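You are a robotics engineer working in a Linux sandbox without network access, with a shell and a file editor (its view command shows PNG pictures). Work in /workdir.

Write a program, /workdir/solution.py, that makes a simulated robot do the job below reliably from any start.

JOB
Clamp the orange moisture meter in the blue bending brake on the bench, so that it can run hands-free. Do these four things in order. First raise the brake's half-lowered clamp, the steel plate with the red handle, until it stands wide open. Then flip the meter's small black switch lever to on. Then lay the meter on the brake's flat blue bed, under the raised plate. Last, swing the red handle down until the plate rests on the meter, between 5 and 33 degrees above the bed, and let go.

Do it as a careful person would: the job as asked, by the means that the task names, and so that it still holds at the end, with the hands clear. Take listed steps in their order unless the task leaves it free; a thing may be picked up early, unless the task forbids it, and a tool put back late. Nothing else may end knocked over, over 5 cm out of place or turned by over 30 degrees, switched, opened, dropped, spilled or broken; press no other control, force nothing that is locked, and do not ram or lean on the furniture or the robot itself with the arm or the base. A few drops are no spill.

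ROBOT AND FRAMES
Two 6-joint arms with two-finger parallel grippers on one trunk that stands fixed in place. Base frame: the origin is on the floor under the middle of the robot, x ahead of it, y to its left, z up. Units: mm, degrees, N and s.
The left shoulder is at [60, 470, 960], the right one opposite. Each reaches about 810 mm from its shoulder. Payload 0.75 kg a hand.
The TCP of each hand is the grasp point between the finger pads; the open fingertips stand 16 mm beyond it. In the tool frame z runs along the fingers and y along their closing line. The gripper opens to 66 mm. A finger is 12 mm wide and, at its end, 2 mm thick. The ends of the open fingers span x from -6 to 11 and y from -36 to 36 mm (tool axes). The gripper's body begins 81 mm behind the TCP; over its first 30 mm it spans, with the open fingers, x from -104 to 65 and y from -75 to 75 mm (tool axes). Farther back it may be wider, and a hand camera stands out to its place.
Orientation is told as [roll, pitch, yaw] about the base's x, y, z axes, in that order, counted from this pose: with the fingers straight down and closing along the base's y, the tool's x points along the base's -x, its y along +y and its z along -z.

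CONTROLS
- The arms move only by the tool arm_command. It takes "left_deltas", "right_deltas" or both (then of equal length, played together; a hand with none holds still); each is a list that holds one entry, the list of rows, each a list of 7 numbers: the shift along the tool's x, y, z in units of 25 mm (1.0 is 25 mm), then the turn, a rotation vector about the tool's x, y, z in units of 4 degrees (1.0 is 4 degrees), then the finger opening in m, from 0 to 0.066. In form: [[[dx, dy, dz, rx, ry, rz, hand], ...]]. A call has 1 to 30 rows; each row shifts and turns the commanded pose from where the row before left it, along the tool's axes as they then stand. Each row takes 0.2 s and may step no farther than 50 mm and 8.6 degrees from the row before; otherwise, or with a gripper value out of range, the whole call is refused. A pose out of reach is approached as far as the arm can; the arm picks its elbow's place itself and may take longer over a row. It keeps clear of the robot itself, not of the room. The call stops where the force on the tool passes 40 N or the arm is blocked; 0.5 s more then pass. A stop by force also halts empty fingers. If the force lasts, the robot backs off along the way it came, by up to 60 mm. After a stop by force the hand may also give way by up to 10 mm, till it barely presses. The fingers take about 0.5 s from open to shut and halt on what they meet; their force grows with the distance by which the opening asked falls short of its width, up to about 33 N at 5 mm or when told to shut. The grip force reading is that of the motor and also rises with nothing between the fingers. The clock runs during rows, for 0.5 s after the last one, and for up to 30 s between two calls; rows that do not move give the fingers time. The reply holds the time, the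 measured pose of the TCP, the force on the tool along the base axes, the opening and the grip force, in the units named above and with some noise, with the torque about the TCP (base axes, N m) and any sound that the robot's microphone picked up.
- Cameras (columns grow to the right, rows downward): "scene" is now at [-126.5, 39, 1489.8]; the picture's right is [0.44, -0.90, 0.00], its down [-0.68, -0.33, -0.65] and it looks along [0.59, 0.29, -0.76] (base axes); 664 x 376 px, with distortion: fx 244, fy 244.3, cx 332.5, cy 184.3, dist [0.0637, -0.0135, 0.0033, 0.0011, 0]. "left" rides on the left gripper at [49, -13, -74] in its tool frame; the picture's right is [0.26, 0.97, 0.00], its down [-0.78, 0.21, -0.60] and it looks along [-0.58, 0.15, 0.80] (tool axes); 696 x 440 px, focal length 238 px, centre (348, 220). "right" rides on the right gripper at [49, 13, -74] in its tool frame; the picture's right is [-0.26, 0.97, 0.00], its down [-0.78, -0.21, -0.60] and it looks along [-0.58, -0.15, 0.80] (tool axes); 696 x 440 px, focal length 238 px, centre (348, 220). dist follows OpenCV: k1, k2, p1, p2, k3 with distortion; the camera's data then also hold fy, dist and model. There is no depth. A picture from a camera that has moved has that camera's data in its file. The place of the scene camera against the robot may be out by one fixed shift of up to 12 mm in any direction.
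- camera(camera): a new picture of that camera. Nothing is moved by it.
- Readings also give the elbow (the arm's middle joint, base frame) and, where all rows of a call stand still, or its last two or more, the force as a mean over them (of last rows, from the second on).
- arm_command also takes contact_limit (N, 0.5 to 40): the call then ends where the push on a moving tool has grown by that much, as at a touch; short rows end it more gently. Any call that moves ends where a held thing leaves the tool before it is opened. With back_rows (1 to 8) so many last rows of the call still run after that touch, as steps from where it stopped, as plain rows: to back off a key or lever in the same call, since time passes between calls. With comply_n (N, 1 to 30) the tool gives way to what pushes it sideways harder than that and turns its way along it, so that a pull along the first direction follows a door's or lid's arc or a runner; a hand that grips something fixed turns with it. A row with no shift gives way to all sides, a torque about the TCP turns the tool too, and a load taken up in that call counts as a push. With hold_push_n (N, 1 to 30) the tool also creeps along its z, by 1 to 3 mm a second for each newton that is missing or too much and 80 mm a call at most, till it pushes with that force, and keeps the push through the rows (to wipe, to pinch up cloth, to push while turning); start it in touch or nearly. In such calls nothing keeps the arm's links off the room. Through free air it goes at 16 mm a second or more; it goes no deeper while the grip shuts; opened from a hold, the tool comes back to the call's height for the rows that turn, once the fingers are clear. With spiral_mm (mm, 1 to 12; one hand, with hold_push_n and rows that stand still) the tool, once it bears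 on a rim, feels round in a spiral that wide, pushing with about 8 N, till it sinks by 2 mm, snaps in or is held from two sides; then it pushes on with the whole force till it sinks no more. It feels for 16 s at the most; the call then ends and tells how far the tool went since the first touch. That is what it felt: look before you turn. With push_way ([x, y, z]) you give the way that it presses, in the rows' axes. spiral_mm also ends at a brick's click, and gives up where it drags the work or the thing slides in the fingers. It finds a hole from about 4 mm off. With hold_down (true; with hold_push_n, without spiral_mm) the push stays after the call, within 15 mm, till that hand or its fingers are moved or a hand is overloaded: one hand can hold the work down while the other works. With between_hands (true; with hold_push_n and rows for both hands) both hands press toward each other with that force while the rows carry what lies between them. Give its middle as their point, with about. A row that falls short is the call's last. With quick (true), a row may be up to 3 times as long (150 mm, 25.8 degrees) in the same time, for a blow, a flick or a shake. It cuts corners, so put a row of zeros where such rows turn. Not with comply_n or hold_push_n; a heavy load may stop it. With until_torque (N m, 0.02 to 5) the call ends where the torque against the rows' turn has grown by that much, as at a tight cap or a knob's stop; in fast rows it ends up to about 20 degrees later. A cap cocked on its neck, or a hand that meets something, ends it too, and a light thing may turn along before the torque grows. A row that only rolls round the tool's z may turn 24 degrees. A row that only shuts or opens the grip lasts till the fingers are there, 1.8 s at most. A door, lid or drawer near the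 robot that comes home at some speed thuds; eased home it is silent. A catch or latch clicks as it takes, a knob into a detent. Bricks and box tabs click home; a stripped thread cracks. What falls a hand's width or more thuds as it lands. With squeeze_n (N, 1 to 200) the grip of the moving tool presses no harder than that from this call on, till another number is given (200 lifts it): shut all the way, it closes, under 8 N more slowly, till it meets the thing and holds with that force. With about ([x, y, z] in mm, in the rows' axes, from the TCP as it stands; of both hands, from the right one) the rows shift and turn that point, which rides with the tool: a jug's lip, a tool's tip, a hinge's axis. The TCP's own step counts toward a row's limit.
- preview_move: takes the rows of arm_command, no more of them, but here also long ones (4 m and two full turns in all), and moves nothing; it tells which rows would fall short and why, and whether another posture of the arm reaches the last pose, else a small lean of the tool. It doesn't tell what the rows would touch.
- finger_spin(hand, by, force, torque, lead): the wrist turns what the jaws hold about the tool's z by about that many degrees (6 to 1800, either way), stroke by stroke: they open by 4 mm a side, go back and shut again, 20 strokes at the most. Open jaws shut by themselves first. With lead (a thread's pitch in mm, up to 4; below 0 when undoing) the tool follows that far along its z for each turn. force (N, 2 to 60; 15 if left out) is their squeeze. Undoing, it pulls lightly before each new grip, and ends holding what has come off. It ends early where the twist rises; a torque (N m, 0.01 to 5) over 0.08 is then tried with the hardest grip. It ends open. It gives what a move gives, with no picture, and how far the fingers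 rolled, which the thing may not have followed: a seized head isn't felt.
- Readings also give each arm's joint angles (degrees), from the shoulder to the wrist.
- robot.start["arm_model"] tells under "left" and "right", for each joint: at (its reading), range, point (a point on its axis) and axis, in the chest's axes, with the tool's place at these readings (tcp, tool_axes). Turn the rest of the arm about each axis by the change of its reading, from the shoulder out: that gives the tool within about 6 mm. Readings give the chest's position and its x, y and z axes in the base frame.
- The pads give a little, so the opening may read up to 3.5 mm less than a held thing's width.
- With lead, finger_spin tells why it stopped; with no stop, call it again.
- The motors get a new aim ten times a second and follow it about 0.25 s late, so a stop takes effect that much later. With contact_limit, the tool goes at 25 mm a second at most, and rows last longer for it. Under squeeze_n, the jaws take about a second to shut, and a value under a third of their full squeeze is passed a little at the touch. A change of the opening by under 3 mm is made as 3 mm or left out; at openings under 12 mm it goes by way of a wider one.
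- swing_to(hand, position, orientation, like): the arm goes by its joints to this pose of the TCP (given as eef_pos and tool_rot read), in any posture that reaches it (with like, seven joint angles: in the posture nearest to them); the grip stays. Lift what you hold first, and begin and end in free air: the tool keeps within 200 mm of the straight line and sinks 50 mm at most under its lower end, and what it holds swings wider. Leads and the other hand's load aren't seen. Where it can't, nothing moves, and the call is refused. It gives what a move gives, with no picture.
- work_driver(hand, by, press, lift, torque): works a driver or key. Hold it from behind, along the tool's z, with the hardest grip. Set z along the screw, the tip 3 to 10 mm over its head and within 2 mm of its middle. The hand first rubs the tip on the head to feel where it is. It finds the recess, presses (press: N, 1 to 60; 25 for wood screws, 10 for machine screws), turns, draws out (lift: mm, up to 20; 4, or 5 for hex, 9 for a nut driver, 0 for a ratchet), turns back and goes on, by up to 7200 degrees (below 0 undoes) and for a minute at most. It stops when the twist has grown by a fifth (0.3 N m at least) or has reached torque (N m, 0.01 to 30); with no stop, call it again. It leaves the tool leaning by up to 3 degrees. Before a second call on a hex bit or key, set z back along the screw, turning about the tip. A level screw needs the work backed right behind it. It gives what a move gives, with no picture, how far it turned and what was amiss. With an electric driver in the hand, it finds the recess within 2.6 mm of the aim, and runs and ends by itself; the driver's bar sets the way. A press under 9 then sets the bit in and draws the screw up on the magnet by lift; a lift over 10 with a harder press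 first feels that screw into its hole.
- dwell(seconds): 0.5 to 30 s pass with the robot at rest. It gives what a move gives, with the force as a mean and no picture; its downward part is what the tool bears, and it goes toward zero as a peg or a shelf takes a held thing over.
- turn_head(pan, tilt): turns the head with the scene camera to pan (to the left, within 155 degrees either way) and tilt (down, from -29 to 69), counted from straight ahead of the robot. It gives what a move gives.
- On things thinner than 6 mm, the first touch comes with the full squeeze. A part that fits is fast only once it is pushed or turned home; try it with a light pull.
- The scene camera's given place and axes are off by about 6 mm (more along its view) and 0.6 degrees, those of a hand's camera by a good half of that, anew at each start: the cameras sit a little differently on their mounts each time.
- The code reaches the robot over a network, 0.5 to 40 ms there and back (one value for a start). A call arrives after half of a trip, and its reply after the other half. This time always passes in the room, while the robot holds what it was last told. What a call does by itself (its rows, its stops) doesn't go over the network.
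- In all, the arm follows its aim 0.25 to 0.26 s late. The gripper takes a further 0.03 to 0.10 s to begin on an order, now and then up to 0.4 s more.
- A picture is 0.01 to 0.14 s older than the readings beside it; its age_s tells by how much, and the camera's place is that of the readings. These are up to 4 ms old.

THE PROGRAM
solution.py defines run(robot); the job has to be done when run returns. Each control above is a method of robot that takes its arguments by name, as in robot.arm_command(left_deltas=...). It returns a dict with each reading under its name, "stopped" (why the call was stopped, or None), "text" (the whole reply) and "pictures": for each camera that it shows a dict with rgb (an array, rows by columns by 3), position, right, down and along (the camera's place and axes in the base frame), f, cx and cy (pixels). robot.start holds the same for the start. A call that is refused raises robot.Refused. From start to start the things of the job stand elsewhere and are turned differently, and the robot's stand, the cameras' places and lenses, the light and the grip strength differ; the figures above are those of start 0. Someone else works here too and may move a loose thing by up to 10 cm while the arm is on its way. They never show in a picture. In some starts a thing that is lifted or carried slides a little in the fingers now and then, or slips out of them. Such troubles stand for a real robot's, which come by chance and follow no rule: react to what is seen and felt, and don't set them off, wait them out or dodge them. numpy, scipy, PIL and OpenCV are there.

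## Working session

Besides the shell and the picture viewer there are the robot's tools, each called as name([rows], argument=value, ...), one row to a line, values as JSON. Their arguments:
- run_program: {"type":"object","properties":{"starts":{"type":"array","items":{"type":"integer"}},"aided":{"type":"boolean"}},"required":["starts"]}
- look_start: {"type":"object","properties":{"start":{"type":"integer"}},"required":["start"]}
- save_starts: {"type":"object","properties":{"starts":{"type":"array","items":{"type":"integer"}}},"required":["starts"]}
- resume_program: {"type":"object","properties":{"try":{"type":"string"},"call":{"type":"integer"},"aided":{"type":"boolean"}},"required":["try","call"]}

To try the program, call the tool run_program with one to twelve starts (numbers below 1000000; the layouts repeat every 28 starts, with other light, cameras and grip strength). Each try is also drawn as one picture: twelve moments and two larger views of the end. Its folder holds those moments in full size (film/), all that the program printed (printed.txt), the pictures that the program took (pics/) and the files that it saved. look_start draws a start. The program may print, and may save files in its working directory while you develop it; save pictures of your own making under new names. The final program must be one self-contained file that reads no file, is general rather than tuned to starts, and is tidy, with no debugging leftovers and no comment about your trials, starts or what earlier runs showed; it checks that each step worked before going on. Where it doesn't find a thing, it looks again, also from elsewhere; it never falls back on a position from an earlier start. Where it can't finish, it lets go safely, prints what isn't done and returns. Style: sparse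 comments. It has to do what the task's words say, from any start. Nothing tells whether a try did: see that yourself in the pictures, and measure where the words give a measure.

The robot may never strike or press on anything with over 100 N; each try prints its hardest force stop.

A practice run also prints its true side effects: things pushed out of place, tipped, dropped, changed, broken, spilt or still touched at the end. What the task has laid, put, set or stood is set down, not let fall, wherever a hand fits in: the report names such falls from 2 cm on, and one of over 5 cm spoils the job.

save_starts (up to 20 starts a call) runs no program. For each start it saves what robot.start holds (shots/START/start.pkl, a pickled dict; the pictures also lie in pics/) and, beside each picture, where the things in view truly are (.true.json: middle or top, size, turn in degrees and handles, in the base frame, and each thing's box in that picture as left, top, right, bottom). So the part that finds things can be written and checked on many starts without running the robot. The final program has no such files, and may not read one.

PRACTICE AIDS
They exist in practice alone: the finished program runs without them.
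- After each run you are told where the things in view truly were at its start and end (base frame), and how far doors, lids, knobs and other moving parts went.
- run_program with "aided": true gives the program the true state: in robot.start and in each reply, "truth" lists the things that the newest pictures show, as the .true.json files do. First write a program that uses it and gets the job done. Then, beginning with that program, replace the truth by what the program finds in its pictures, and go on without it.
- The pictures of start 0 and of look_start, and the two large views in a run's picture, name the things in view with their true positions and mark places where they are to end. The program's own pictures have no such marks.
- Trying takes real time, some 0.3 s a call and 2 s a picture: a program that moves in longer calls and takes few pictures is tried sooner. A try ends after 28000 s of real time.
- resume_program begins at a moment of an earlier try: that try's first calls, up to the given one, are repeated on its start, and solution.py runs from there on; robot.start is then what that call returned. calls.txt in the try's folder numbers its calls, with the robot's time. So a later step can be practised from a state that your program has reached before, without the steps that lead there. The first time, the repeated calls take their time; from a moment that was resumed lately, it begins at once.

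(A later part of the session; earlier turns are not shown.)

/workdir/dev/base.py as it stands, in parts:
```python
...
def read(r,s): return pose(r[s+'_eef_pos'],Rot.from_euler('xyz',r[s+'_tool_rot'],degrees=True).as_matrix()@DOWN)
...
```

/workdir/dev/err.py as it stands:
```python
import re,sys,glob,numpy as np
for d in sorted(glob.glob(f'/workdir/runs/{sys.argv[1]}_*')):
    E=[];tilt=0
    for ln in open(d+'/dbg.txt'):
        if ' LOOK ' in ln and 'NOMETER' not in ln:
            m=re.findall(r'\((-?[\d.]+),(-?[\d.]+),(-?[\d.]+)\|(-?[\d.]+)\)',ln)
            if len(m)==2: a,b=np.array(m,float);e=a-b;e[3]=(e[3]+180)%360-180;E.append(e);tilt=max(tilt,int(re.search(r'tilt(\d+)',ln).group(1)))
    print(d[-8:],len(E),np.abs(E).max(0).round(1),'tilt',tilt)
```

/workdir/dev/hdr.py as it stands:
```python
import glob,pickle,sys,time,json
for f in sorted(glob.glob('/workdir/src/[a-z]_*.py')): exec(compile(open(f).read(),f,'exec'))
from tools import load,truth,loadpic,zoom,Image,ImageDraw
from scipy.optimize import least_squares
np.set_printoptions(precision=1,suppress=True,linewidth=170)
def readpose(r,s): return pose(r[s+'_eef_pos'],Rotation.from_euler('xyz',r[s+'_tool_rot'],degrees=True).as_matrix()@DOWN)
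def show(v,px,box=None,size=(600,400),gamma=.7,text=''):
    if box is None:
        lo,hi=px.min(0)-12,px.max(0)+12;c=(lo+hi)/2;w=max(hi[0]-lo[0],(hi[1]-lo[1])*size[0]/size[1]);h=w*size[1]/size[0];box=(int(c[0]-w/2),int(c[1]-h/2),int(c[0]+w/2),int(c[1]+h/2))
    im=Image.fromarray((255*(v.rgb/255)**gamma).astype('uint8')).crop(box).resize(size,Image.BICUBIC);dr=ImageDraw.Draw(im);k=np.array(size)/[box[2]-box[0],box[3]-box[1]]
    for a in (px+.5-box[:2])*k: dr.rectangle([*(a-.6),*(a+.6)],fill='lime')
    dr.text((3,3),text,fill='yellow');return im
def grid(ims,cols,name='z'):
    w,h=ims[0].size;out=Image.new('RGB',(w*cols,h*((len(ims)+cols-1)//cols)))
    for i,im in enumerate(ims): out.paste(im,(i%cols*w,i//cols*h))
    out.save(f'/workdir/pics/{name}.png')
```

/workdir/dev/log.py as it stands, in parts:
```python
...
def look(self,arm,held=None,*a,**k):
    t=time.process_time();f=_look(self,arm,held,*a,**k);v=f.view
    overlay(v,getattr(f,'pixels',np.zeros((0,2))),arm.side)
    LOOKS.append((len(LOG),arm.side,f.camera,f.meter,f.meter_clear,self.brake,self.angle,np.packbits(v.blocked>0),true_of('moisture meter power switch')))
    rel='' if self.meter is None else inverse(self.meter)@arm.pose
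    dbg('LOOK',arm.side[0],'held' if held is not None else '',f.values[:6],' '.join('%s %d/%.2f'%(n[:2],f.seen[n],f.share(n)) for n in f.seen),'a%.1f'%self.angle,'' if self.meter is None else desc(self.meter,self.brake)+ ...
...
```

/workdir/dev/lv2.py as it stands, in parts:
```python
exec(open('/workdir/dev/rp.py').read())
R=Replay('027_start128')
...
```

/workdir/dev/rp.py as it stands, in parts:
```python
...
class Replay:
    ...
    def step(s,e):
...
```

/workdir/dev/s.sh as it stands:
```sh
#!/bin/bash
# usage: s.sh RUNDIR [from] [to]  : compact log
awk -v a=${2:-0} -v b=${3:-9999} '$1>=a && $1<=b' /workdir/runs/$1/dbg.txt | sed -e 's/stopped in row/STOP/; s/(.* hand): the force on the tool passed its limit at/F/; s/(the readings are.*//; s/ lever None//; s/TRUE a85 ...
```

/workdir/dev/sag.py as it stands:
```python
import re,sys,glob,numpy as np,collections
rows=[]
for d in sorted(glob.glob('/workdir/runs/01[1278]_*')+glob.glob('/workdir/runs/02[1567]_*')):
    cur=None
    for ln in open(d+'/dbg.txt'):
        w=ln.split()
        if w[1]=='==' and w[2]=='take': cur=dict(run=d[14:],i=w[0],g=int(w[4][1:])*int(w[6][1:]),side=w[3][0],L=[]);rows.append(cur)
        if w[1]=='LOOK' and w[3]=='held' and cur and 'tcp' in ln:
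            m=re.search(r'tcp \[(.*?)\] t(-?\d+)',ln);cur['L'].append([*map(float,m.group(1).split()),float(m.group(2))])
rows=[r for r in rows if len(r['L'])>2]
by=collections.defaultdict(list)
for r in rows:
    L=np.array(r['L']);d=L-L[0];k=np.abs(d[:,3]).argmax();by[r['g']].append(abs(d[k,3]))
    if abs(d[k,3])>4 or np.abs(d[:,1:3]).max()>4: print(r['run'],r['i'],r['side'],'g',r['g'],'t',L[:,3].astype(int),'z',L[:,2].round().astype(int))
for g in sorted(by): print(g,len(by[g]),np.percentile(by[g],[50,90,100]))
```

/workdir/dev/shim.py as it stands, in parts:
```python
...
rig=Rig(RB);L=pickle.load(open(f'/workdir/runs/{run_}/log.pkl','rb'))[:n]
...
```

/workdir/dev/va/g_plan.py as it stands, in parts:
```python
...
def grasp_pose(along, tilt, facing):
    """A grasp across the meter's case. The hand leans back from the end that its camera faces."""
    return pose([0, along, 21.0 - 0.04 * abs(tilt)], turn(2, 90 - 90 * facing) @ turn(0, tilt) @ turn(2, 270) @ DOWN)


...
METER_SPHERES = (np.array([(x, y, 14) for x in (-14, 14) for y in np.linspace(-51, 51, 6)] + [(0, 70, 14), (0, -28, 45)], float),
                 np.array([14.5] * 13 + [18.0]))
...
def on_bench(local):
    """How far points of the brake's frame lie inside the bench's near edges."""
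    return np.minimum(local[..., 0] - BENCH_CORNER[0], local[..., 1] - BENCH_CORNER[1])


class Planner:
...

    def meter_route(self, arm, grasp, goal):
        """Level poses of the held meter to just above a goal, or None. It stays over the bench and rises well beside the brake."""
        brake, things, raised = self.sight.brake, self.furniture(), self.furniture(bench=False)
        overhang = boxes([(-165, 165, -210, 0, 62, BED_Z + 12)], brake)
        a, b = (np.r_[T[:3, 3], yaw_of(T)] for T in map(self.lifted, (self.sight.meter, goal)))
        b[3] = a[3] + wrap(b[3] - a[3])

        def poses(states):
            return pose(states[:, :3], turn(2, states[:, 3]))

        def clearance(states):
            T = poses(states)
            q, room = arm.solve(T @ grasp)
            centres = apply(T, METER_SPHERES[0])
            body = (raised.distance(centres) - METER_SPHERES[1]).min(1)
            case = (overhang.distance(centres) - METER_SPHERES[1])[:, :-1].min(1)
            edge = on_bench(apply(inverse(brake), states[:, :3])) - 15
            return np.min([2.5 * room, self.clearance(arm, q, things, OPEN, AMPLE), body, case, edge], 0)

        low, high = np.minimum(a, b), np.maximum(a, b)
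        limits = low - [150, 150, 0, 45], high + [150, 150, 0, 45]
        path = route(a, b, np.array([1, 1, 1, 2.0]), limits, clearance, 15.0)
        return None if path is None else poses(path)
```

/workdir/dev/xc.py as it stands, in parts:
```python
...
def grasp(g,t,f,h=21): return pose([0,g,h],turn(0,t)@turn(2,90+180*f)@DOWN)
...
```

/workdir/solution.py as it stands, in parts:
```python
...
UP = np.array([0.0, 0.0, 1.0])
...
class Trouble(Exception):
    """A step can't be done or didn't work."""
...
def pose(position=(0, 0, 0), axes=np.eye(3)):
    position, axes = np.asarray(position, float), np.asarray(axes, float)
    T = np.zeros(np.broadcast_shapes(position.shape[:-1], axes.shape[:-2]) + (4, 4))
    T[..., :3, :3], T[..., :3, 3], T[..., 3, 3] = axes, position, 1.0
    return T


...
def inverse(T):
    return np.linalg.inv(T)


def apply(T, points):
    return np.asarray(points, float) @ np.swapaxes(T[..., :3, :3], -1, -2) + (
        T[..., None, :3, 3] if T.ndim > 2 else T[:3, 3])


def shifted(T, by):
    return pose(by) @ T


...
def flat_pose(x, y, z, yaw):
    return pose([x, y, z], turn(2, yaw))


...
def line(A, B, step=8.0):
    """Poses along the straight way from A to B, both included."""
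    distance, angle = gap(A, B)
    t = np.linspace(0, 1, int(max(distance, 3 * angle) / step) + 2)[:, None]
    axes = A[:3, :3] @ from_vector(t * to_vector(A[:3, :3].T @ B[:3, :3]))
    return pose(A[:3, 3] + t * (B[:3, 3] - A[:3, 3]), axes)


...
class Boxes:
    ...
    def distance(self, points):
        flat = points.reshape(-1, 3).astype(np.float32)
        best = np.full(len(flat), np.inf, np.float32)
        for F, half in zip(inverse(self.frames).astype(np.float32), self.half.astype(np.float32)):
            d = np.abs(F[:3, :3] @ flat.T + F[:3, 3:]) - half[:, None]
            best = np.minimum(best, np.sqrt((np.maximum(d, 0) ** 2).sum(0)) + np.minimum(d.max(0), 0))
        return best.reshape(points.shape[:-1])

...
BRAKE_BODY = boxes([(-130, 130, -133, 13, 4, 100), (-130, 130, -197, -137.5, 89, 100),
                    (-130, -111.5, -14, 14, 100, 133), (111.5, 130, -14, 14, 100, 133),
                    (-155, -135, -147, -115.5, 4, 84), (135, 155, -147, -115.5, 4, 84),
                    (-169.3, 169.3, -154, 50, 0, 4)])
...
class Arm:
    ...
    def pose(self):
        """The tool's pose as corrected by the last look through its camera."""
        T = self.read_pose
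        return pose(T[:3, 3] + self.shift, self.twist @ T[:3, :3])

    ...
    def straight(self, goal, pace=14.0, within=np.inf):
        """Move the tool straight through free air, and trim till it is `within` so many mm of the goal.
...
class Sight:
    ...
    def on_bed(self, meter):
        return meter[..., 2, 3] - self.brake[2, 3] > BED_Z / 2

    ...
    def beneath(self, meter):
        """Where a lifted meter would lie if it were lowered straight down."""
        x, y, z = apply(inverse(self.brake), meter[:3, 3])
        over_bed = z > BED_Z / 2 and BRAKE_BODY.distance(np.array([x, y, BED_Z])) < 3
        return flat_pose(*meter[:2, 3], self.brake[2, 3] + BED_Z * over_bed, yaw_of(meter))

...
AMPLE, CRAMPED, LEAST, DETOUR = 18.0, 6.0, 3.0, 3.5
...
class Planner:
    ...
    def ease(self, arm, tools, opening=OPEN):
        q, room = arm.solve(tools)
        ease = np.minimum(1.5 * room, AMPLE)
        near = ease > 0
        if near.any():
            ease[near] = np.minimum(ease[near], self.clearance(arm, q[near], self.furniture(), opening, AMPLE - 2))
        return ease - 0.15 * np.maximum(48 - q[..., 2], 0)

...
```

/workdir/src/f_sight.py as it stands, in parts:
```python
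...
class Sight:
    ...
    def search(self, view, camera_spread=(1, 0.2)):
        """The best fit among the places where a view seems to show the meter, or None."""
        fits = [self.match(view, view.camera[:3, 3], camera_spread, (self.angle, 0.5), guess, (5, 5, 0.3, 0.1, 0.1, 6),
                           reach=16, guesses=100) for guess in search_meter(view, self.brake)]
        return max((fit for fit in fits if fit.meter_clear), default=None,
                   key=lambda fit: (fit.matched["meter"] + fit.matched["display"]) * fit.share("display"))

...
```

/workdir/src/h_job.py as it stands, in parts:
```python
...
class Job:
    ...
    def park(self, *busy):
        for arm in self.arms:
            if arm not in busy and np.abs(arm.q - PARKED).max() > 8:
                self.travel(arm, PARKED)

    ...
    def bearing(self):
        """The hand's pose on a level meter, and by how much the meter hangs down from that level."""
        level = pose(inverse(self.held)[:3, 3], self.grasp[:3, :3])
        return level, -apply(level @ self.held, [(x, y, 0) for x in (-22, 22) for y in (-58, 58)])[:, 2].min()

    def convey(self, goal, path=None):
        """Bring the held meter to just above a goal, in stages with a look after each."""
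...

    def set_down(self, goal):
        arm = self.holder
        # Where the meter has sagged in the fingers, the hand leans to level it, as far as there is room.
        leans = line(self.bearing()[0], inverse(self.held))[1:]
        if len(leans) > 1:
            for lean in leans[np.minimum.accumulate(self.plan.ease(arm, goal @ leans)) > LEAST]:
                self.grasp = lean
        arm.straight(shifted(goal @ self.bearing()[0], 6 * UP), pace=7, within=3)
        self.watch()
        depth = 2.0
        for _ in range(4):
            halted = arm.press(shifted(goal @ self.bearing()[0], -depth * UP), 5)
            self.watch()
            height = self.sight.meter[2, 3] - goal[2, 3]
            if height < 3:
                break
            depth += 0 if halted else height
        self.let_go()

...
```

```bash
cd /workdir && python3 - <<'E'
p='src/h_job.py';s=open(p).read()
old=s[s.index("    def set_down(self, goal):"):s.index("        arm.straight(shifted(goal @ self.bearing()[0], 6 * UP)")]
new='''    def level_out(self, goal):
        """Choose the hand's lean that takes out as much of the meter's sag as there is room for at a goal."""
        level, droop = self.bearing()
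        if droop > 5:
            leans = line(level, inverse(self.held))
            room = np.minimum.accumulate(self.plan.ease(self.holder, goal @ leans))
            self.grasp = leans[max((room > LEAST).sum() - 1, 0)]

    def set_down(self, goal):
        arm = self.holder
        self.level_out(goal)
'''
s=s.replace(old,new);open(p,'w').write(s)
E
python3 dev/build.py dev/log.py && cd /tmp && python3 -c "
exec(open('/workdir/solution.py').read())" && cd /workdir && sed -n '/def bearing/,/def carry/p' src/h_job.py
```

```text
    def bearing(self):
        """The hand's pose on a level meter, and by how much the meter hangs down from that level."""
        level = pose(inverse(self.held)[:3, 3], self.grasp[:3, :3])
        return level, -apply(level @ self.held, [(x, y, 0) for x in (-22, 22) for y in (-58, 58)])[:, 2].min()

    def convey(self, goal, path=None):
        """Bring the held meter to just above a goal, in stages with a look after each."""
        arm = self.holder
        for _ in range(30):
            if path is None:
                path = self.plan.meter_route(arm, self.grasp, goal)
                if path is None:
                    raise Trouble("there is no free way for the meter")
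            level, droop = self.bearing()
            stage, path = shifted(path[:7] @ level, UP * droop), path[7:]
            halted = arm.trace(np.concatenate([line(arm.pose, stage[0])[1:-1], stage]), 11)
            self.watch()
            distance = gap(arm.pose, stage[-1])[0]
            if not len(path) and distance < 14:
                return
            if halted or distance > 10:
                path = None
        raise Trouble("the meter doesn't get to its place")

    def level_out(self, goal):
        """Choose the hand's lean that takes out as much of the meter's sag as there is room for at a goal."""
        level, droop = self.bearing()
        if droop > 5:
            leans = line(level, inverse(self.held))
            room = np.minimum.accumulate(self.plan.ease(self.holder, goal @ leans))
            self.grasp = leans[max((room > LEAST).sum() - 1, 0)]

    def set_down(self, goal):
        arm = self.holder
        self.level_out(goal)
        arm.straight(shifted(goal @ self.bearing()[0], 6 * UP), pace=7, within=3)
        self.watch()
        depth = 2.0
        for _ in range(4):
            halted = arm.press(shifted(goal @ self.bearing()[0], -depth * UP), 5)
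            self.watch()
            height = self.sight.meter[2, 3] - goal[2, 3]
            if height < 3:
                break
            depth += 0 if halted else height
        self.let_go()

    def carry(self, arm, grasp, goal):
```

run_program(starts=[128,138,139,140,141,142], aided=true)

```text
start 128: the program ran to its end; ended at 284 s after 161 calls; force stops 0; side effects: none; picture: runs/028_start128/film.png
truly, at the start (base frame, mm): flashing brake clamp middle [570.0, 170.0, 1035.0], turned to 35.0 degrees (shut 0.0, open 85.0); moisture meter power switch middle [383.0, 32.0, 904.0], turned to -0.0 degrees (shut 0.0, open 50.0); moisture meter middle [423.0, 24.0, 874.0], turned -102.0 degrees; flashing brake bed top [570.0, 105.0, 960.0], turned 0.0 degrees; emergency light cord middle [565.0, 413.0, 1117.0]; anchors tilt bin middle [487.0, 267.0, 1321.0], turned to -0.0 degrees (shut 0.0, open 42.0); duct fan wheel middle [577.0, 620.0, 960.0], turned to -0.0 degrees (shut 0.0, open 360.0); barb tees tilt bin middle [612.0, 267.0, 1321.0], turned to -0.0 degrees (shut 0.0, open 42.0)
truly, at the end (base frame, mm): flashing brake clamp middle [570.0, 158.0, 1015.0], turned to 19.2 degrees (shut 0.0, open 85.0); moisture meter power switch middle [511.0, 70.0, 1004.0], turned to 49.9 degrees (shut 0.0, open 50.0); moisture meter middle [523.0, 95.0, 974.0], turned -26.0 degrees; flashing brake bed top [570.0, 105.0, 960.0], turned 0.0 degrees; anchors tilt bin middle [487.0, 267.0, 1321.0], turned to -0.0 degrees (shut 0.0, open 42.0)
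truly, parts that move: flashing brake clamp turns from 0 (shut) to 85 (open) degrees: 35 at the start, 19.2 to 85 on the way, 19.2 at the end; moisture meter power switch turns from 0 (shut) to 50 (open) degrees: -0 at the start, -0 to 49.9 on the way, 49.9 at the end; anchors tilt bin turns from 0 (shut) to 42 (open) degrees: -0 at the start, -0 to -0 on the way, -0 at the end; duct fan wheel turns from 0 (shut) to 360 (open) degrees: -0 at the start, -0 to -0 on the way, -0 at the end; barb tees tilt bin turns from 0 (shut) to 42 (open) degrees: -0 at the start, -0 to -0 on the way, -0 at the end; flashing brake apron lever turns from 0 (shut) to 92 (open) degrees: -0 at the start, -0 to -0 on the way, -0 at the end; clamps tilt bin turns from 0 (shut) to 42 (open) degrees: -0 at the start, -0 to -0 on the way, -0 at the end; flashing strip leg turns from 0 (shut) to 110 (open) degrees: 0 at the start, 0 to 0 on the way, 0 at the end
Done: the meter is on, and the plate rests on it at 19 degrees.

start 138: the program ran to its end; ended at 264 s after 140 calls; force stops 0; side effects: none; picture: runs/028_start138/film.png
truly, at the start (base frame, mm): flashing brake clamp middle [570.0, 120.0, 1035.0], turned to 35.0 degrees (shut 0.0, open 85.0); moisture meter power switch middle [349.0, 29.0, 904.0], turned to -0.0 degrees (shut 0.0, open 50.0); moisture meter middle [351.0, 69.0, 874.0], turned -3.0 degrees; flashing brake bed top [570.0, 55.0, 960.0], turned 0.0 degrees; emergency light cord middle [565.0, 363.0, 1117.0]; duct fan wheel middle [577.0, 570.0, 960.0], turned to -0.0 degrees (shut 0.0, open 360.0); anchors tilt bin middle [488.0, 217.0, 1321.0], turned to -0.0 degrees (shut 0.0, open 42.0); duct fan power switch middle [580.0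, 686.0, 907.0], turned to -0.0 degrees (shut 0.0, open 50.0); barb tees tilt bin middle [612.0, 217.0, 1321.0], turned to -0.0 degrees (shut 0.0, open 42.0)
truly, at the end (base frame, mm): flashing brake clamp middle [570.0, 107.0, 1014.0], turned to 18.8 degrees (shut 0.0, open 85.0); moisture meter power switch middle [512.0, 18.0, 1004.0], turned to 49.8 degrees (shut 0.0, open 50.0); moisture meter middle [524.0, 44.0, 974.0], turned -26.0 degrees; flashing brake bed top [570.0, 55.0, 960.0], turned 0.0 degrees; anchors tilt bin middle [488.0, 217.0, 1321.0], turned to -0.0 degrees (shut 0.0, open 42.0)
truly, parts that move: flashing brake clamp turns from 0 (shut) to 85 (open) degrees: 35 at the start, 18.8 to 85 on the way, 18.8 at the end; moisture meter power switch turns from 0 (shut) to 50 (open) degrees: -0 at the start, -0 to 49.8 on the way, 49.8 at the end; duct fan wheel turns from 0 (shut) to 360 (open) degrees: -0 at the start, -0 to -0 on the way, -0 at the end; anchors tilt bin turns from 0 (shut) to 42 (open) degrees: -0 at the start, -0 to -0 on the way, -0 at the end; duct fan power switch turns from 0 (shut) to 50 (open) degrees: -0 at the start, -0 to -0 on the way, -0 at the end; barb tees tilt bin turns from 0 (shut) to 42 (open) degrees: -0 at the start, -0 to -0 on the way, -0 at the end; flashing brake apron lever turns from 0 (shut) to 92 (open) degrees: -0 at the start, -0 to -0 on the way, -0 at the end; clamps tilt bin turns from 0 (shut) to 42 (open) degrees: -0 at the start, -0 to -0 on the way, -0 at the end
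Trying again: the meter isn't where it was.
Done: the meter is on, and the plate rests on it at 19 degrees.

start 139: the program ran to its end; ended at 314 s after 165 calls; force stops 0; side effects: none; picture: runs/028_start139/film.png
truly, at the start (base frame, mm): flashing brake clamp middle [570.0, 120.0, 1035.0], turned to 35.0 degrees (shut 0.0, open 85.0); moisture meter power switch middle [378.0, 1.0, 904.0], turned to -0.0 degrees (shut 0.0, open 50.0); moisture meter middle [416.0, -13.0, 874.0], turned -110.0 degrees; flashing brake bed top [570.0, 55.0, 960.0], turned 0.0 degrees; emergency light cord middle [565.0, 363.0, 1117.0]; duct fan wheel middle [577.0, 570.0, 960.0], turned to -0.0 degrees (shut 0.0, open 360.0); anchors tilt bin middle [488.0, 217.0, 1321.0], turned to -0.0 degrees (shut 0.0, open 42.0); duct fan power switch middle [580.0, 686.0, 907.0], turned to -0.0 degrees (shut 0.0, open 50.0); barb tees tilt bin middle [612.0, 217.0, 1321.0], turned to -0.0 degrees (shut 0.0, open 42.0)
truly, at the end (base frame, mm): flashing brake clamp middle [570.0, 106.0, 1011.0], turned to 16.0 degrees (shut 0.0, open 85.0); moisture meter power switch middle [502.0, 27.0, 1004.0], turned to 50.0 degrees (shut 0.0, open 50.0); moisture meter middle [527.0, 41.0, 974.0], turned -60.0 degrees; flashing brake bed top [570.0, 55.0, 960.0], turned 0.0 degrees; anchors tilt bin middle [488.0, 217.0, 1321.0], turned to -0.0 degrees (shut 0.0, open 42.0); duct fan wheel middle [577.0, 570.0, 960.0], turned to -0.0 degrees (shut 0.0, open 360.0)
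truly, parts that move: flashing brake clamp turns from 0 (shut) to 85 (open) degrees: 35 at the start, 16 to 85 on the way, 16 at the end; moisture meter power switch turns from 0 (shut) to 50 (open) degrees: -0 at the start, -0 to 50 on the way, 50 at the end; duct fan wheel turns from 0 (shut) to 360 (open) degrees: -0 at the start, -0 to -0 on the way, -0 at the end; anchors tilt bin turns from 0 (shut) to 42 (open) degrees: -0 at the start, -0 to -0 on the way, -0 at the end; duct fan power switch turns from 0 (shut) to 50 (open) degrees: -0 at the start, -0 to -0 on the way, -0 at the end; barb tees tilt bin turns from 0 (shut) to 42 (open) degrees: -0 at the start, -0 to -0 on the way, -0 at the end; flashing brake apron lever turns from 0 (shut) to 92 (open) degrees: -0 at the start, -0 to -0 on the way, -0 at the end; clamps tilt bin turns from 0 (shut) to 42 (open) degrees: -0 at the start, -0 to -0 on the way, -0 at the end
Done: the meter is on, and the plate rests on it at 15 degrees.

start 140: the program ran to its end; ended at 324 s after 166 calls; force stops 1, the hardest at 40 N; side effects: none; picture: runs/028_start140/film.png
truly, at the start (base frame, mm): flashing brake clamp middle [570.0, 170.0, 1035.0], turned to 35.0 degrees (shut 0.0, open 85.0); moisture meter power switch middle [394.0, -25.0, 904.0], turned to -0.0 degrees (shut 0.0, open 50.0); moisture meter middle [431.0, -8.0, 874.0], turned -66.0 degrees; flashing brake bed top [570.0, 105.0, 960.0], turned 0.0 degrees; emergency light cord middle [565.0, 413.0, 1117.0]; anchors tilt bin middle [487.0, 267.0, 1321.0], turned to -0.0 degrees (shut 0.0, open 42.0); duct fan wheel middle [577.0, 620.0, 960.0], turned to -0.0 degrees (shut 0.0, open 360.0); barb tees tilt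 bin middle [612.0, 267.0, 1321.0], turned to -0.0 degrees (shut 0.0, open 42.0)
truly, at the end (base frame, mm): flashing brake clamp middle [570.0, 157.0, 1014.0], turned to 18.9 degrees (shut 0.0, open 85.0); moisture meter power switch middle [510.0, 70.0, 1004.0], turned to 49.9 degrees (shut 0.0, open 50.0); moisture meter middle [524.0, 94.0, 974.0], turned -30.0 degrees; flashing brake bed top [570.0, 105.0, 960.0], turned 0.0 degrees; anchors tilt bin middle [487.0, 267.0, 1321.0], turned to -0.0 degrees (shut 0.0, open 42.0)
truly, parts that move: flashing brake clamp turns from 0 (shut) to 85 (open) degrees: 35 at the start, 18.9 to 85 on the way, 18.9 at the end; moisture meter power switch turns from 0 (shut) to 50 (open) degrees: -0 at the start, -0 to 49.9 on the way, 49.9 at the end; anchors tilt bin turns from 0 (shut) to 42 (open) degrees: -0 at the start, -0 to -0 on the way, -0 at the end; duct fan wheel turns from 0 (shut) to 360 (open) degrees: -0 at the start, -0 to -0 on the way, -0 at the end; barb tees tilt bin turns from 0 (shut) to 42 (open) degrees: -0 at the start, -0 to -0 on the way, -0 at the end; flashing brake apron lever turns from 0 (shut) to 92 (open) degrees: -0 at the start, -0 to -0 on the way, -0 at the end; clamps tilt bin turns from 0 (shut) to 42 (open) degrees: -0 at the start, -0 to -0 on the way, -0 at the end; flashing strip leg turns from 0 (shut) to 110 (open) degrees: 0 at the start, 0 to 0 on the way, 0 at the end
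Trying again: the meter isn't where it was.
Done: the meter is on, and the plate rests on it at 19 degrees.

start 141: the program ran to its end; ended at 259 s after 139 calls; force stops 2, the hardest at 40 N; side effects: none; picture: runs/028_start141/film.png
truly, at the start (base frame, mm): flashing brake clamp middle [570.0, 120.0, 1035.0], turned to 35.0 degrees (shut 0.0, open 85.0); moisture meter power switch middle [376.0, -76.0, 904.0], turned to -0.0 degrees (shut 0.0, open 50.0); moisture meter middle [397.0, -40.0, 874.0], turned -31.0 degrees; flashing brake bed top [570.0, 55.0, 960.0], turned 0.0 degrees; emergency light cord middle [565.0, 363.0, 1117.0]; anchors tilt bin middle [488.0, 217.0, 1321.0], turned to -0.0 degrees (shut 0.0, open 42.0); duct fan wheel middle [577.0, 570.0, 960.0], turned to -0.0 degrees (shut 0.0, open 360.0); barb tees tilt bin middle [612.0, 217.0, 1321.0], turned to -0.0 degrees (shut 0.0, open 42.0); duct fan power switch middle [580.0, 686.0, 907.0], turned to -0.0 degrees (shut 0.0, open 50.0)
truly, at the end (base frame, mm): flashing brake clamp middle [570.0, 108.0, 1015.0], turned to 19.1 degrees (shut 0.0, open 85.0); moisture meter power switch middle [527.0, 21.0, 1004.0], turned to 49.9 degrees (shut 0.0, open 50.0); moisture meter middle [542.0, 45.0, 974.0], turned -30.0 degrees; flashing brake bed top [570.0, 55.0, 960.0], turned 0.0 degrees; anchors tilt bin middle [488.0, 217.0, 1321.0], turned to -0.0 degrees (shut 0.0, open 42.0)
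truly, parts that move: flashing brake clamp turns from 0 (shut) to 85 (open) degrees: 35 at the start, 19.1 to 85 on the way, 19.1 at the end; moisture meter power switch turns from 0 (shut) to 50 (open) degrees: -0 at the start, -0 to 49.9 on the way, 49.9 at the end; anchors tilt bin turns from 0 (shut) to 42 (open) degrees: -0 at the start, -0 to -0 on the way, -0 at the end; duct fan wheel turns from 0 (shut) to 360 (open) degrees: -0 at the start, -0 to -0 on the way, -0 at the end; barb tees tilt bin turns from 0 (shut) to 42 (open) degrees: -0 at the start, -0 to -0 on the way, -0 at the end; duct fan power switch turns from 0 (shut) to 50 (open) degrees: -0 at the start, -0 to -0 on the way, -0 at the end; flashing brake apron lever turns from 0 (shut) to 92 (open) degrees: -0 at the start, -0 to -0 on the way, -0 at the end; clamps tilt bin turns from 0 (shut) to 42 (open) degrees: -0 at the start, -0 to -0 on the way, -0 at the end
Done: the meter is on, and the plate rests on it at 19 degrees.

start 142: the program ran to its end; ended at 370 s after 216 calls; force stops 1, the hardest at 40 N; side effects: none; picture: runs/028_start142/film.png
truly, at the start (base frame, mm): flashing brake clamp middle [570.0, 170.0, 1035.0], turned to 35.0 degrees (shut 0.0, open 85.0); moisture meter power switch middle [408.0, 36.0, 904.0], turned to -0.0 degrees (shut 0.0, open 50.0); moisture meter middle [394.0, -2.0, 874.0], turned 160.0 degrees; flashing brake bed top [570.0, 105.0, 960.0], turned 0.0 degrees; emergency light cord middle [565.0, 413.0, 1117.0]; anchors tilt bin middle [487.0, 267.0, 1321.0], turned to -0.0 degrees (shut 0.0, open 42.0); duct fan wheel middle [577.0, 620.0, 960.0], turned to -0.0 degrees (shut 0.0, open 360.0); barb tees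 tilt bin middle [612.0, 267.0, 1321.0], turned to -0.0 degrees (shut 0.0, open 42.0)
truly, at the end (base frame, mm): flashing brake clamp middle [570.0, 157.0, 1012.0], turned to 17.4 degrees (shut 0.0, open 85.0); moisture meter power switch middle [505.0, 75.0, 1004.0], turned to 50.0 degrees (shut 0.0, open 50.0); moisture meter middle [527.0, 93.0, 974.0], turned -50.0 degrees; flashing brake bed top [570.0, 105.0, 960.0], turned 0.0 degrees; anchors tilt bin middle [487.0, 267.0, 1321.0], turned to -0.0 degrees (shut 0.0, open 42.0)
truly, parts that move: flashing brake clamp turns from 0 (shut) to 85 (open) degrees: 35 at the start, 17.4 to 85 on the way, 17.4 at the end; moisture meter power switch turns from 0 (shut) to 50 (open) degrees: -0 at the start, -0 to 50 on the way, 50 at the end; anchors tilt bin turns from 0 (shut) to 42 (open) degrees: -0 at the start, -0 to -0 on the way, -0 at the end; duct fan wheel turns from 0 (shut) to 360 (open) degrees: -0 at the start, -0 to -0 on the way, -0 at the end; barb tees tilt bin turns from 0 (shut) to 42 (open) degrees: -0 at the start, -0 to -0 on the way, -0 at the end; flashing brake apron lever turns from 0 (shut) to 92 (open) degrees: -0 at the start, -0 to -0 on the way, -0 at the end; clamps tilt bin turns from 0 (shut) to 42 (open) degrees: -0 at the start, -0 to -0 on the way, -0 at the end; flashing strip leg turns from 0 (shut) to 110 (open) degrees: 0 at the start, 0 to 0 on the way, 0 at the end
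Trying again: the meter slipped out of the fingers.
Done: the meter is on, and the plate rests on it at 17 degrees.
```

```bash
cd /workdir && python3 dev/err.py 028; sed -i "s#'/workdir/runs/01\[1278\]_\*')+glob.glob('/workdir/runs/02\[1567\]_\*')#'/workdir/runs/028_*')#" dev/sag.py; python3 dev/sag.py | grep start; for r in 028_start140 028_start141 028_start142; do echo $r; dev/s.sh $r | grep -E '== (carry|flip|tow|set_down|swing)|!! take|STOP' | cut -c1-80; done
```

```text
start128 38 [ 3.2  4.5 11.8  1. ] tilt 6
start138 26 [2.9 2.  4.9 1.4] tilt 2
start139 34 [1.5 4.4 3.6 0.9] tilt 2
start140 37 [5.4 5.  2.6 0.7] tilt 1
start141 29 [2.  5.2 4.4 1. ] tilt 2
start142 54 [2.4 3.  4.9 1.1] tilt 2
028_start140
2 == swing 85.0
15 l n 1 t 32.7 at [ 485.2 270.4 1066.4] F [ 1 4 -3] o 12.2 STOP 1 F 40 N (the r
24 == carry right g-2 t15 c-1 (-215.0,-225.0,0.0|-0.0)
38 == set_down (-215.0,-225.0,0.0|-0.0)
48 == flip left g36 t0 c-1 g-15 t50 c+1
55 !! take Trouble("the meter isn't where it was")
58 == carry left g2 t0 c+1 (-230.0,-225.0,0.0|-0.0)
69 == set_down (-230.0,-225.0,0.0|-0.0)
78 == flip left g36 t0 c-1 g-15 t50 c+1
111 == carry right g-10 t55 c+1 (-50.0,-146.0,100.0|-30.0)
134 == set_down (-50.0,-146.0,100.0|-30.0)
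144 == swing 18.0
028_start141
2 == swing 85.0
26 == carry right g-2 t15 c-1 (-215.0,-225.0,0.0|0.0)
38 == set_down (-215.0,-225.0,0.0|0.0)
47 == flip left g36 t0 c-1 g-15 t50 c+1
83 == carry right g-10 t44 c+1 (-30.0,-146.0,100.0|-30.0)
107 == set_down (-30.0,-146.0,100.0|-30.0)
108 r n 9 t 196.0 at [534.2 16.8 986. ] F [-19 -18 -9] o 55.4 STOP 7 F 40 N (the
109 r n 4 t 197.1 at [533.2 17.8 995.1] F [-14 -14 -5] o 55.4 STOP 3 F 40 N (the
119 == swing 18.25
028_start142
2 == swing 85.0
16 l n 1 t 33.1 at [ 489.8 269.9 1067.7] F [ 0 4 -4] o 12.0 STOP 1 F 40 N (the r
25 == carry right g-2 t-30 c-1 (-230.0,-205.0,0.0|-180.0)
38 == set_down (-230.0,-205.0,0.0|-180.0)
47 == flip right g36 t-40 c-1 g-10 t28 c+1
82 == carry left g-14 t0 c-1 (-200.0,-225.0,0.0|-120.0)
96 == set_down (-200.0,-225.0,0.0|-120.0)
105 == carry left g-10 t55 c+1 (-60.0,-138.0,100.0|-60.0)
105 == carry left g2 t55 c+1 (-60.0,-138.0,100.0|-60.0)
105 == carry left g2 t30 c+1 (-170.0,-225.0,0.0|-90.0)
118 == set_down (-170.0,-225.0,0.0|-90.0)
127 == carry right g-10 t55 c+1 (-50.0,-146.0,100.0|-50.0)
127 == carry left g-10 t55 c+1 (-60.0,-138.0,100.0|-60.0)
138 l n 27 t 225.9 at [349.8 -19.1 934.6] F [0 6 0] o 0.0 STOP 14 (left hand): t
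145 == carry right g2 t10 c+1 (-170.0,-245.0,0.0|-90.0)
156 == set_down (-170.0,-245.0,0.0|-90.0)
165 == carry right g-10 t55 c+1 (-50.0,-146.0,100.0|-50.0)
185 == set_down (-50.0,-146.0,100.0|-50.0)
194 == swing 16.75
```

```bash
cd /workdir && grep -E 'LOOK|==' runs/028_start128/dbg.txt | awk '$1>=103 && $1<=142' | sed -E 's/\[[^]]*\] be .* a85\.[0-9] / /; s/TRUE a85.0//; s/ +/ /g' | cut -c1-150; dev/s.sh 028_start142 136 145 | cut -c1-175
```

```text
107 LOOK l TRUE (-228.1,-148.5,0.0|-1.0) tilt0 TRUE sw25
107 == carry right g-36 t44 c+1 (-50.0,-146.0,100.0|-25.0)
107 == take right g-36 t44 c+1
111 LOOK r TRUE (-228.1,-148.5,0.0|-1.0) tilt0 TRUE sw25
115 LOOK r TRUE (-228.1,-148.5,0.0|-1.0) tilt0 TRUE sw25
118 LOOK r held TRUE (-228.1,-147.5,0.0|-1.0) tilt0 TRUE sw25
120 LOOK r held TRUE (-228.3,-184.5,54.0|-3.0) tilt1 TRUE sw25
122 LOOK r held TRUE (-230.7,-227.5,115.0|-6.0) tilt1 TRUE sw25
124 LOOK r held TRUE (-201.9,-223.4,129.0|-8.0) tilt1 TRUE sw25
126 LOOK r held TRUE (-172.1,-192.1,128.0|-19.0) tilt0 TRUE sw25
128 LOOK r held TRUE (-114.4,-169.0,127.0|-22.0) tilt1 TRUE sw25
130 LOOK r held TRUE (-51.8,-146.8,127.0|-26.0) tilt1 TRUE sw25
130 == set_down (-50.0,-146.0,100.0|-25.0)
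132 LOOK r held TRUE (-48.8,-146.8,107.0|-26.0) tilt1 TRUE sw25
134 LOOK r held TRUE (-49.8,-145.8,100.0|-26.0) tilt1 TRUE sw25
134 == let_go
139 LOOK r TRUE (-49.8,-145.8,100.0|-26.0) tilt0 TRUE sw25
139 == lower_clamp
139 == swing 18.25
136 l n 17 t 221.7 at [357.4 -24.4 897.2] F [-4 24 3] o 55.2 
137 LOOK l held [ 0.7 1.7 0.1 -0.3 0. -0.8] be 72/0.46 br 113/0.65 me 154/0.78 di 78/0.77 a85.1 (-205.4,-263.2,-0.6|-86.9) tcp [ -0.3 -11.7 36.6] t55 ON TRUE (-204.5,-263.3,0.
138 l n 27 t 225.9 at [349.8 -19.1 934.6] F [0 6 0] o 0.0 STOP 14 (left hand): the held thing left the tool; the commanded pose is now the stopped in row 14 (left hand)=the he
138 !! carry Trouble('the meter slipped out of the fingers')
138 == let_go
139 l n 1 t 226.6 at [349.6 -19. 934.3] F [0 3 0] o 0.0 
140 l n 5 t 228.5 at [349.3 -18.9 934. ] F [0 5 0] o 65.7 
141 l n 6 t 230.2 at [326.5 -17.9 964.4] F [ 5 -23 -3] o 65.7 
142 l n 5 t 231.8 at [288.7 -15.3 977.6] F [ 3 -22 -2] o 65.7 
143 l n 30 t 238.5 at [ 220.3 412.7 1186.6] F [ 4 -5 10] o 65.7 
144 l n 5 t 240.1 at [ 207.9 427.3 1146.8] F [ 5 -6 10] o 65.7 
144 == find_meter
145 SURVEY True be 48/0.75 br 198/0.75 cl 85/0.81 me 24/0.75 di 12/0.74 a85.0 (-211.9,-264.6,0.0|-89.8) TRUE (-211.5,-265.0,0.0|-90.0) tilt0 sw25
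145 == carry right g2 t10 c+1 (-170.0,-245.0,0.0|-90.0)
145 == take right g2 t10 c+1
```

```bash
cd /workdir && for f in $(grep -l slipped runs/*/dbg.txt); do python3 - $f <<'E'
import sys,re
L=open(sys.argv[1]).read().split('\n')
for k,l in enumerate(L):
    if '!! carry' in l and 'slipped' in l:
        j=max(i for i in range(k) if '== take' in L[i]);zs=[re.search(r'tcp \[(.*?)\] t(-?\d+)',x) for x in L[j:k] if 'LOOK' in x and 'held' in x]
        mv=[x for x in L[j:k] if ' at [' in x][-1]
        after=next((x for x in L[k:] if 'TRUE (' in x),'')
        print(sys.argv[1][5:-8],L[j].split()[3:6],[(round(float(m.group(1).split()[2])),int(m.group(2))) for m in zs if m],re.search(r'at \[.*?\]',mv).group(0),re.search(r'TRUE \(.*tilt\d+',after).group(0) if after else '')
E
done; cat dev/shim.py | head -40
```

```text
009_start9 ['right', 'g-10', 't55'] [(17, 56)] at [360.4  -7.1 932.2] TRUE (-213.6,-221.4,0.0|12.0) tilt0
010_start7 ['right', 'g-10', 't60'] [(19, 60)] at [398.7   7.5 913.2] TRUE (-209.3,-229.5,0.0|-3.0) tilt0
011_start38 ['right', 'g-36', 't44'] [(19, 44)] at [367.1  47.4 917.3] TRUE (-205.6,-155.5,0.0|-5.0) tilt0
012_start21 ['left', 'g-10', 't30'] [(21, 30), (21, 30), (21, 30)] at [375.6 109.7 999.1] TRUE (-230.3,-174.3,0.0|-125.0) tilt90
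026_start153 ['left', 'g-2', 't-50'] [(20, -50)] at [426.  -14.3 936. ] TRUE (-182.9,-249.2,0.0|70.0) tilt0
027_start134 ['right', 'g-10', 't50'] [(19, 50)] at [352.8 -20.7 913.1] TRUE (-230.2,-216.5,0.0|-2.0) tilt0
028_start142 ['left', 'g-10', 't55'] [(19, 55), (37, 55)] at [349.8 -19.1 934.6] TRUE (-211.5,-265.0,0.0|-90.0) tilt0
"""usage: shim.py RUN CALL -> dev/_shim.py (resume support: arm model, start pictures, commanded pose)"""
import os,sys
os.chdir('/workdir/dev');run_,n=sys.argv[1],int(sys.argv[2])
exec(open('hdr.py').read())
st=load(int(run_.split('start')[1])%28)
class RB: start=st
rig=Rig(RB);L=pickle.load(open(f'/workdir/runs/{run_}/log.pkl','rb'))[:n]
T={s:a.kin.tool(a.aim) for s,a in rig.arms.items()}
for name,kw,r in L:
    if name!='arm_command': continue
    s='left' if 'left_deltas' in kw else 'right'
    for row in kw[s+'_deltas'][0]: T[s]=T[s]@pose(np.array(row[:3])*25,from_vector(np.array(row[3:6])*4))
    if r['stopped']:
        for s in SIDES: T[s]=rig.arms[s].kin.tool(np.delete(r[s+'_joint angles'],2))
aims={s:rig.arms[s].kin.solve(T[s])[0].round(2).tolist() for s in SIDES};print(aims,[[r for n_,_,r in L if n_=='arm_command'][-1][s+'_joint angles'] for s in SIDES])
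open('_shim.py','w').write(f'''
_init=Job.__init__
def init(self,robot):
    robot.start['arm_model']={st['arm_model']!r}
    robot.start['pictures']={{s:robot.camera(camera=s)['pictures'][s] for s in SIDES}}
    _init(self,robot)
    for s,a in {aims!r}.items(): self.rig.arms[s].aim=np.array(a)
Job.__init__=init
''')
```

```bash
cd /workdir && python3 - <<'E'
p='src/h_job.py';s=open(p).read()
old='''            if halted or distance > 10:
                path = None
'''
new='''            if self.bearing()[0][2, 3] - self.grasp[2, 3] > 12 and self.plan.clear_below(arm, self.grasp):
                self.set_down(self.sight.beneath(self.sight.meter))
                raise Trouble("the meter slid toward the fingertips and was put down")
            if halted or distance > 10:
                path = None
'''
assert old in s;s=s.replace(old,new);open(p,'w').write(s)
p='src/g_plan.py';s=open(p).read()
old='''    def meter_route(self, arm, grasp, goal):'''
new='''    def clear_below(self, arm, grasp):
        """Whether the held meter can go straight down onto the bench."""
        way = line(self.sight.meter, self.sight.beneath(self.sight.meter))
        body = apply(inverse(self.sight.brake) @ way, METER_SPHERES[0])
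        room = np.minimum(BRAKE_BODY.distance(body) - METER_SPHERES[1], on_bench(body)).min()
        return not self.sight.on_bed(way[-1]) and room > 6 and self.ease(arm, way[-1:] @ grasp)[0] > LEAST

    def meter_route(self, arm, grasp, goal):'''
s=s.replace(old,new);open(p,'w').write(s)
E
cat > dev/shim2.py <<'E'
"""usage: shim2.py RUN CALL side along tilt facing gx gy gz gyaw -> dev/_held.py (resume with the meter in the hand)"""
exec(open('/workdir/dev/rp.py').read())
run_,n,side=sys.argv[1],int(sys.argv[2]),sys.argv[3];v=list(map(float,sys.argv[4:]))
R=Replay(run_)
for e in R.ev:
    if e['i']>n: break
    R.step(e)
def lit(x):
    if isinstance(x,np.ndarray): return f'np.array({x.tolist()!r})'
    if isinstance(x,dict): return '{'+','.join(f'{k!r}:{lit(y)}' for k,y in x.items())+'}'
    if isinstance(x,tuple): return '('+','.join(map(lit,x))+',)'
    return repr(x.item() if isinstance(x,np.generic) else x)
open('/workdir/dev/_held.py','w').write(f'''
_do=Job.do
def do(self):
    vars(self.sight).update({lit({k:x for k,x in vars(R.sight).items() if k!='rig'})})
    for s,(a,b) in {lit({s:(a.shift,a.twist) for s,a in R.rig.arms.items()})}.items(): self.rig.arms[s].shift,self.rig.arms[s].twist=a,b
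    self.holder=arm=self.rig.arms[{side!r}];arm.grip=0;self.held={lit(R.held)};self.grasp=grasp_pose(*{v[:3]});self.raised=True
    self.sight.meter=arm.pose@self.held;goal=self.sight.brake@flat_pose(*{v[3:]});self.find_brake=lambda:None
    try: self.convey(goal);self.set_down(goal);self.sight.look(arm)
    except Trouble as t: print('T',t)
    self.park();_do(self)
Job.do=do
''')
E
python3 dev/shim.py 027_start128 119 && python3 dev/shim2.py 027_start128 119 right -36 44 1 -50 -146 100 -25 && python3 dev/build.py dev/log.py dev/_shim.py dev/_held.py && cd /tmp && python3 -c "
exec(open('/workdir/solution.py').read())" && sed -n '117,120p' /workdir/runs/027_start128/calls.txt
```

```text
{'left': [24.79, -45.84, 110.04, 0.2, 100.07, -0.27], 'right': [51.69, 21.38, 91.73, 43.88, 35.51, 115.49]} [[24.3, -46.0, 0.0, 110.1, 0.6, 99.8, -0.8], [51.6, 24.2, 0.0, 91.2, 44.0, 36.0, 115.0]]
117 203.8 s camera
118 207.4 s arm_command
119 207.4 s camera
120 211.9 s arm_command
```

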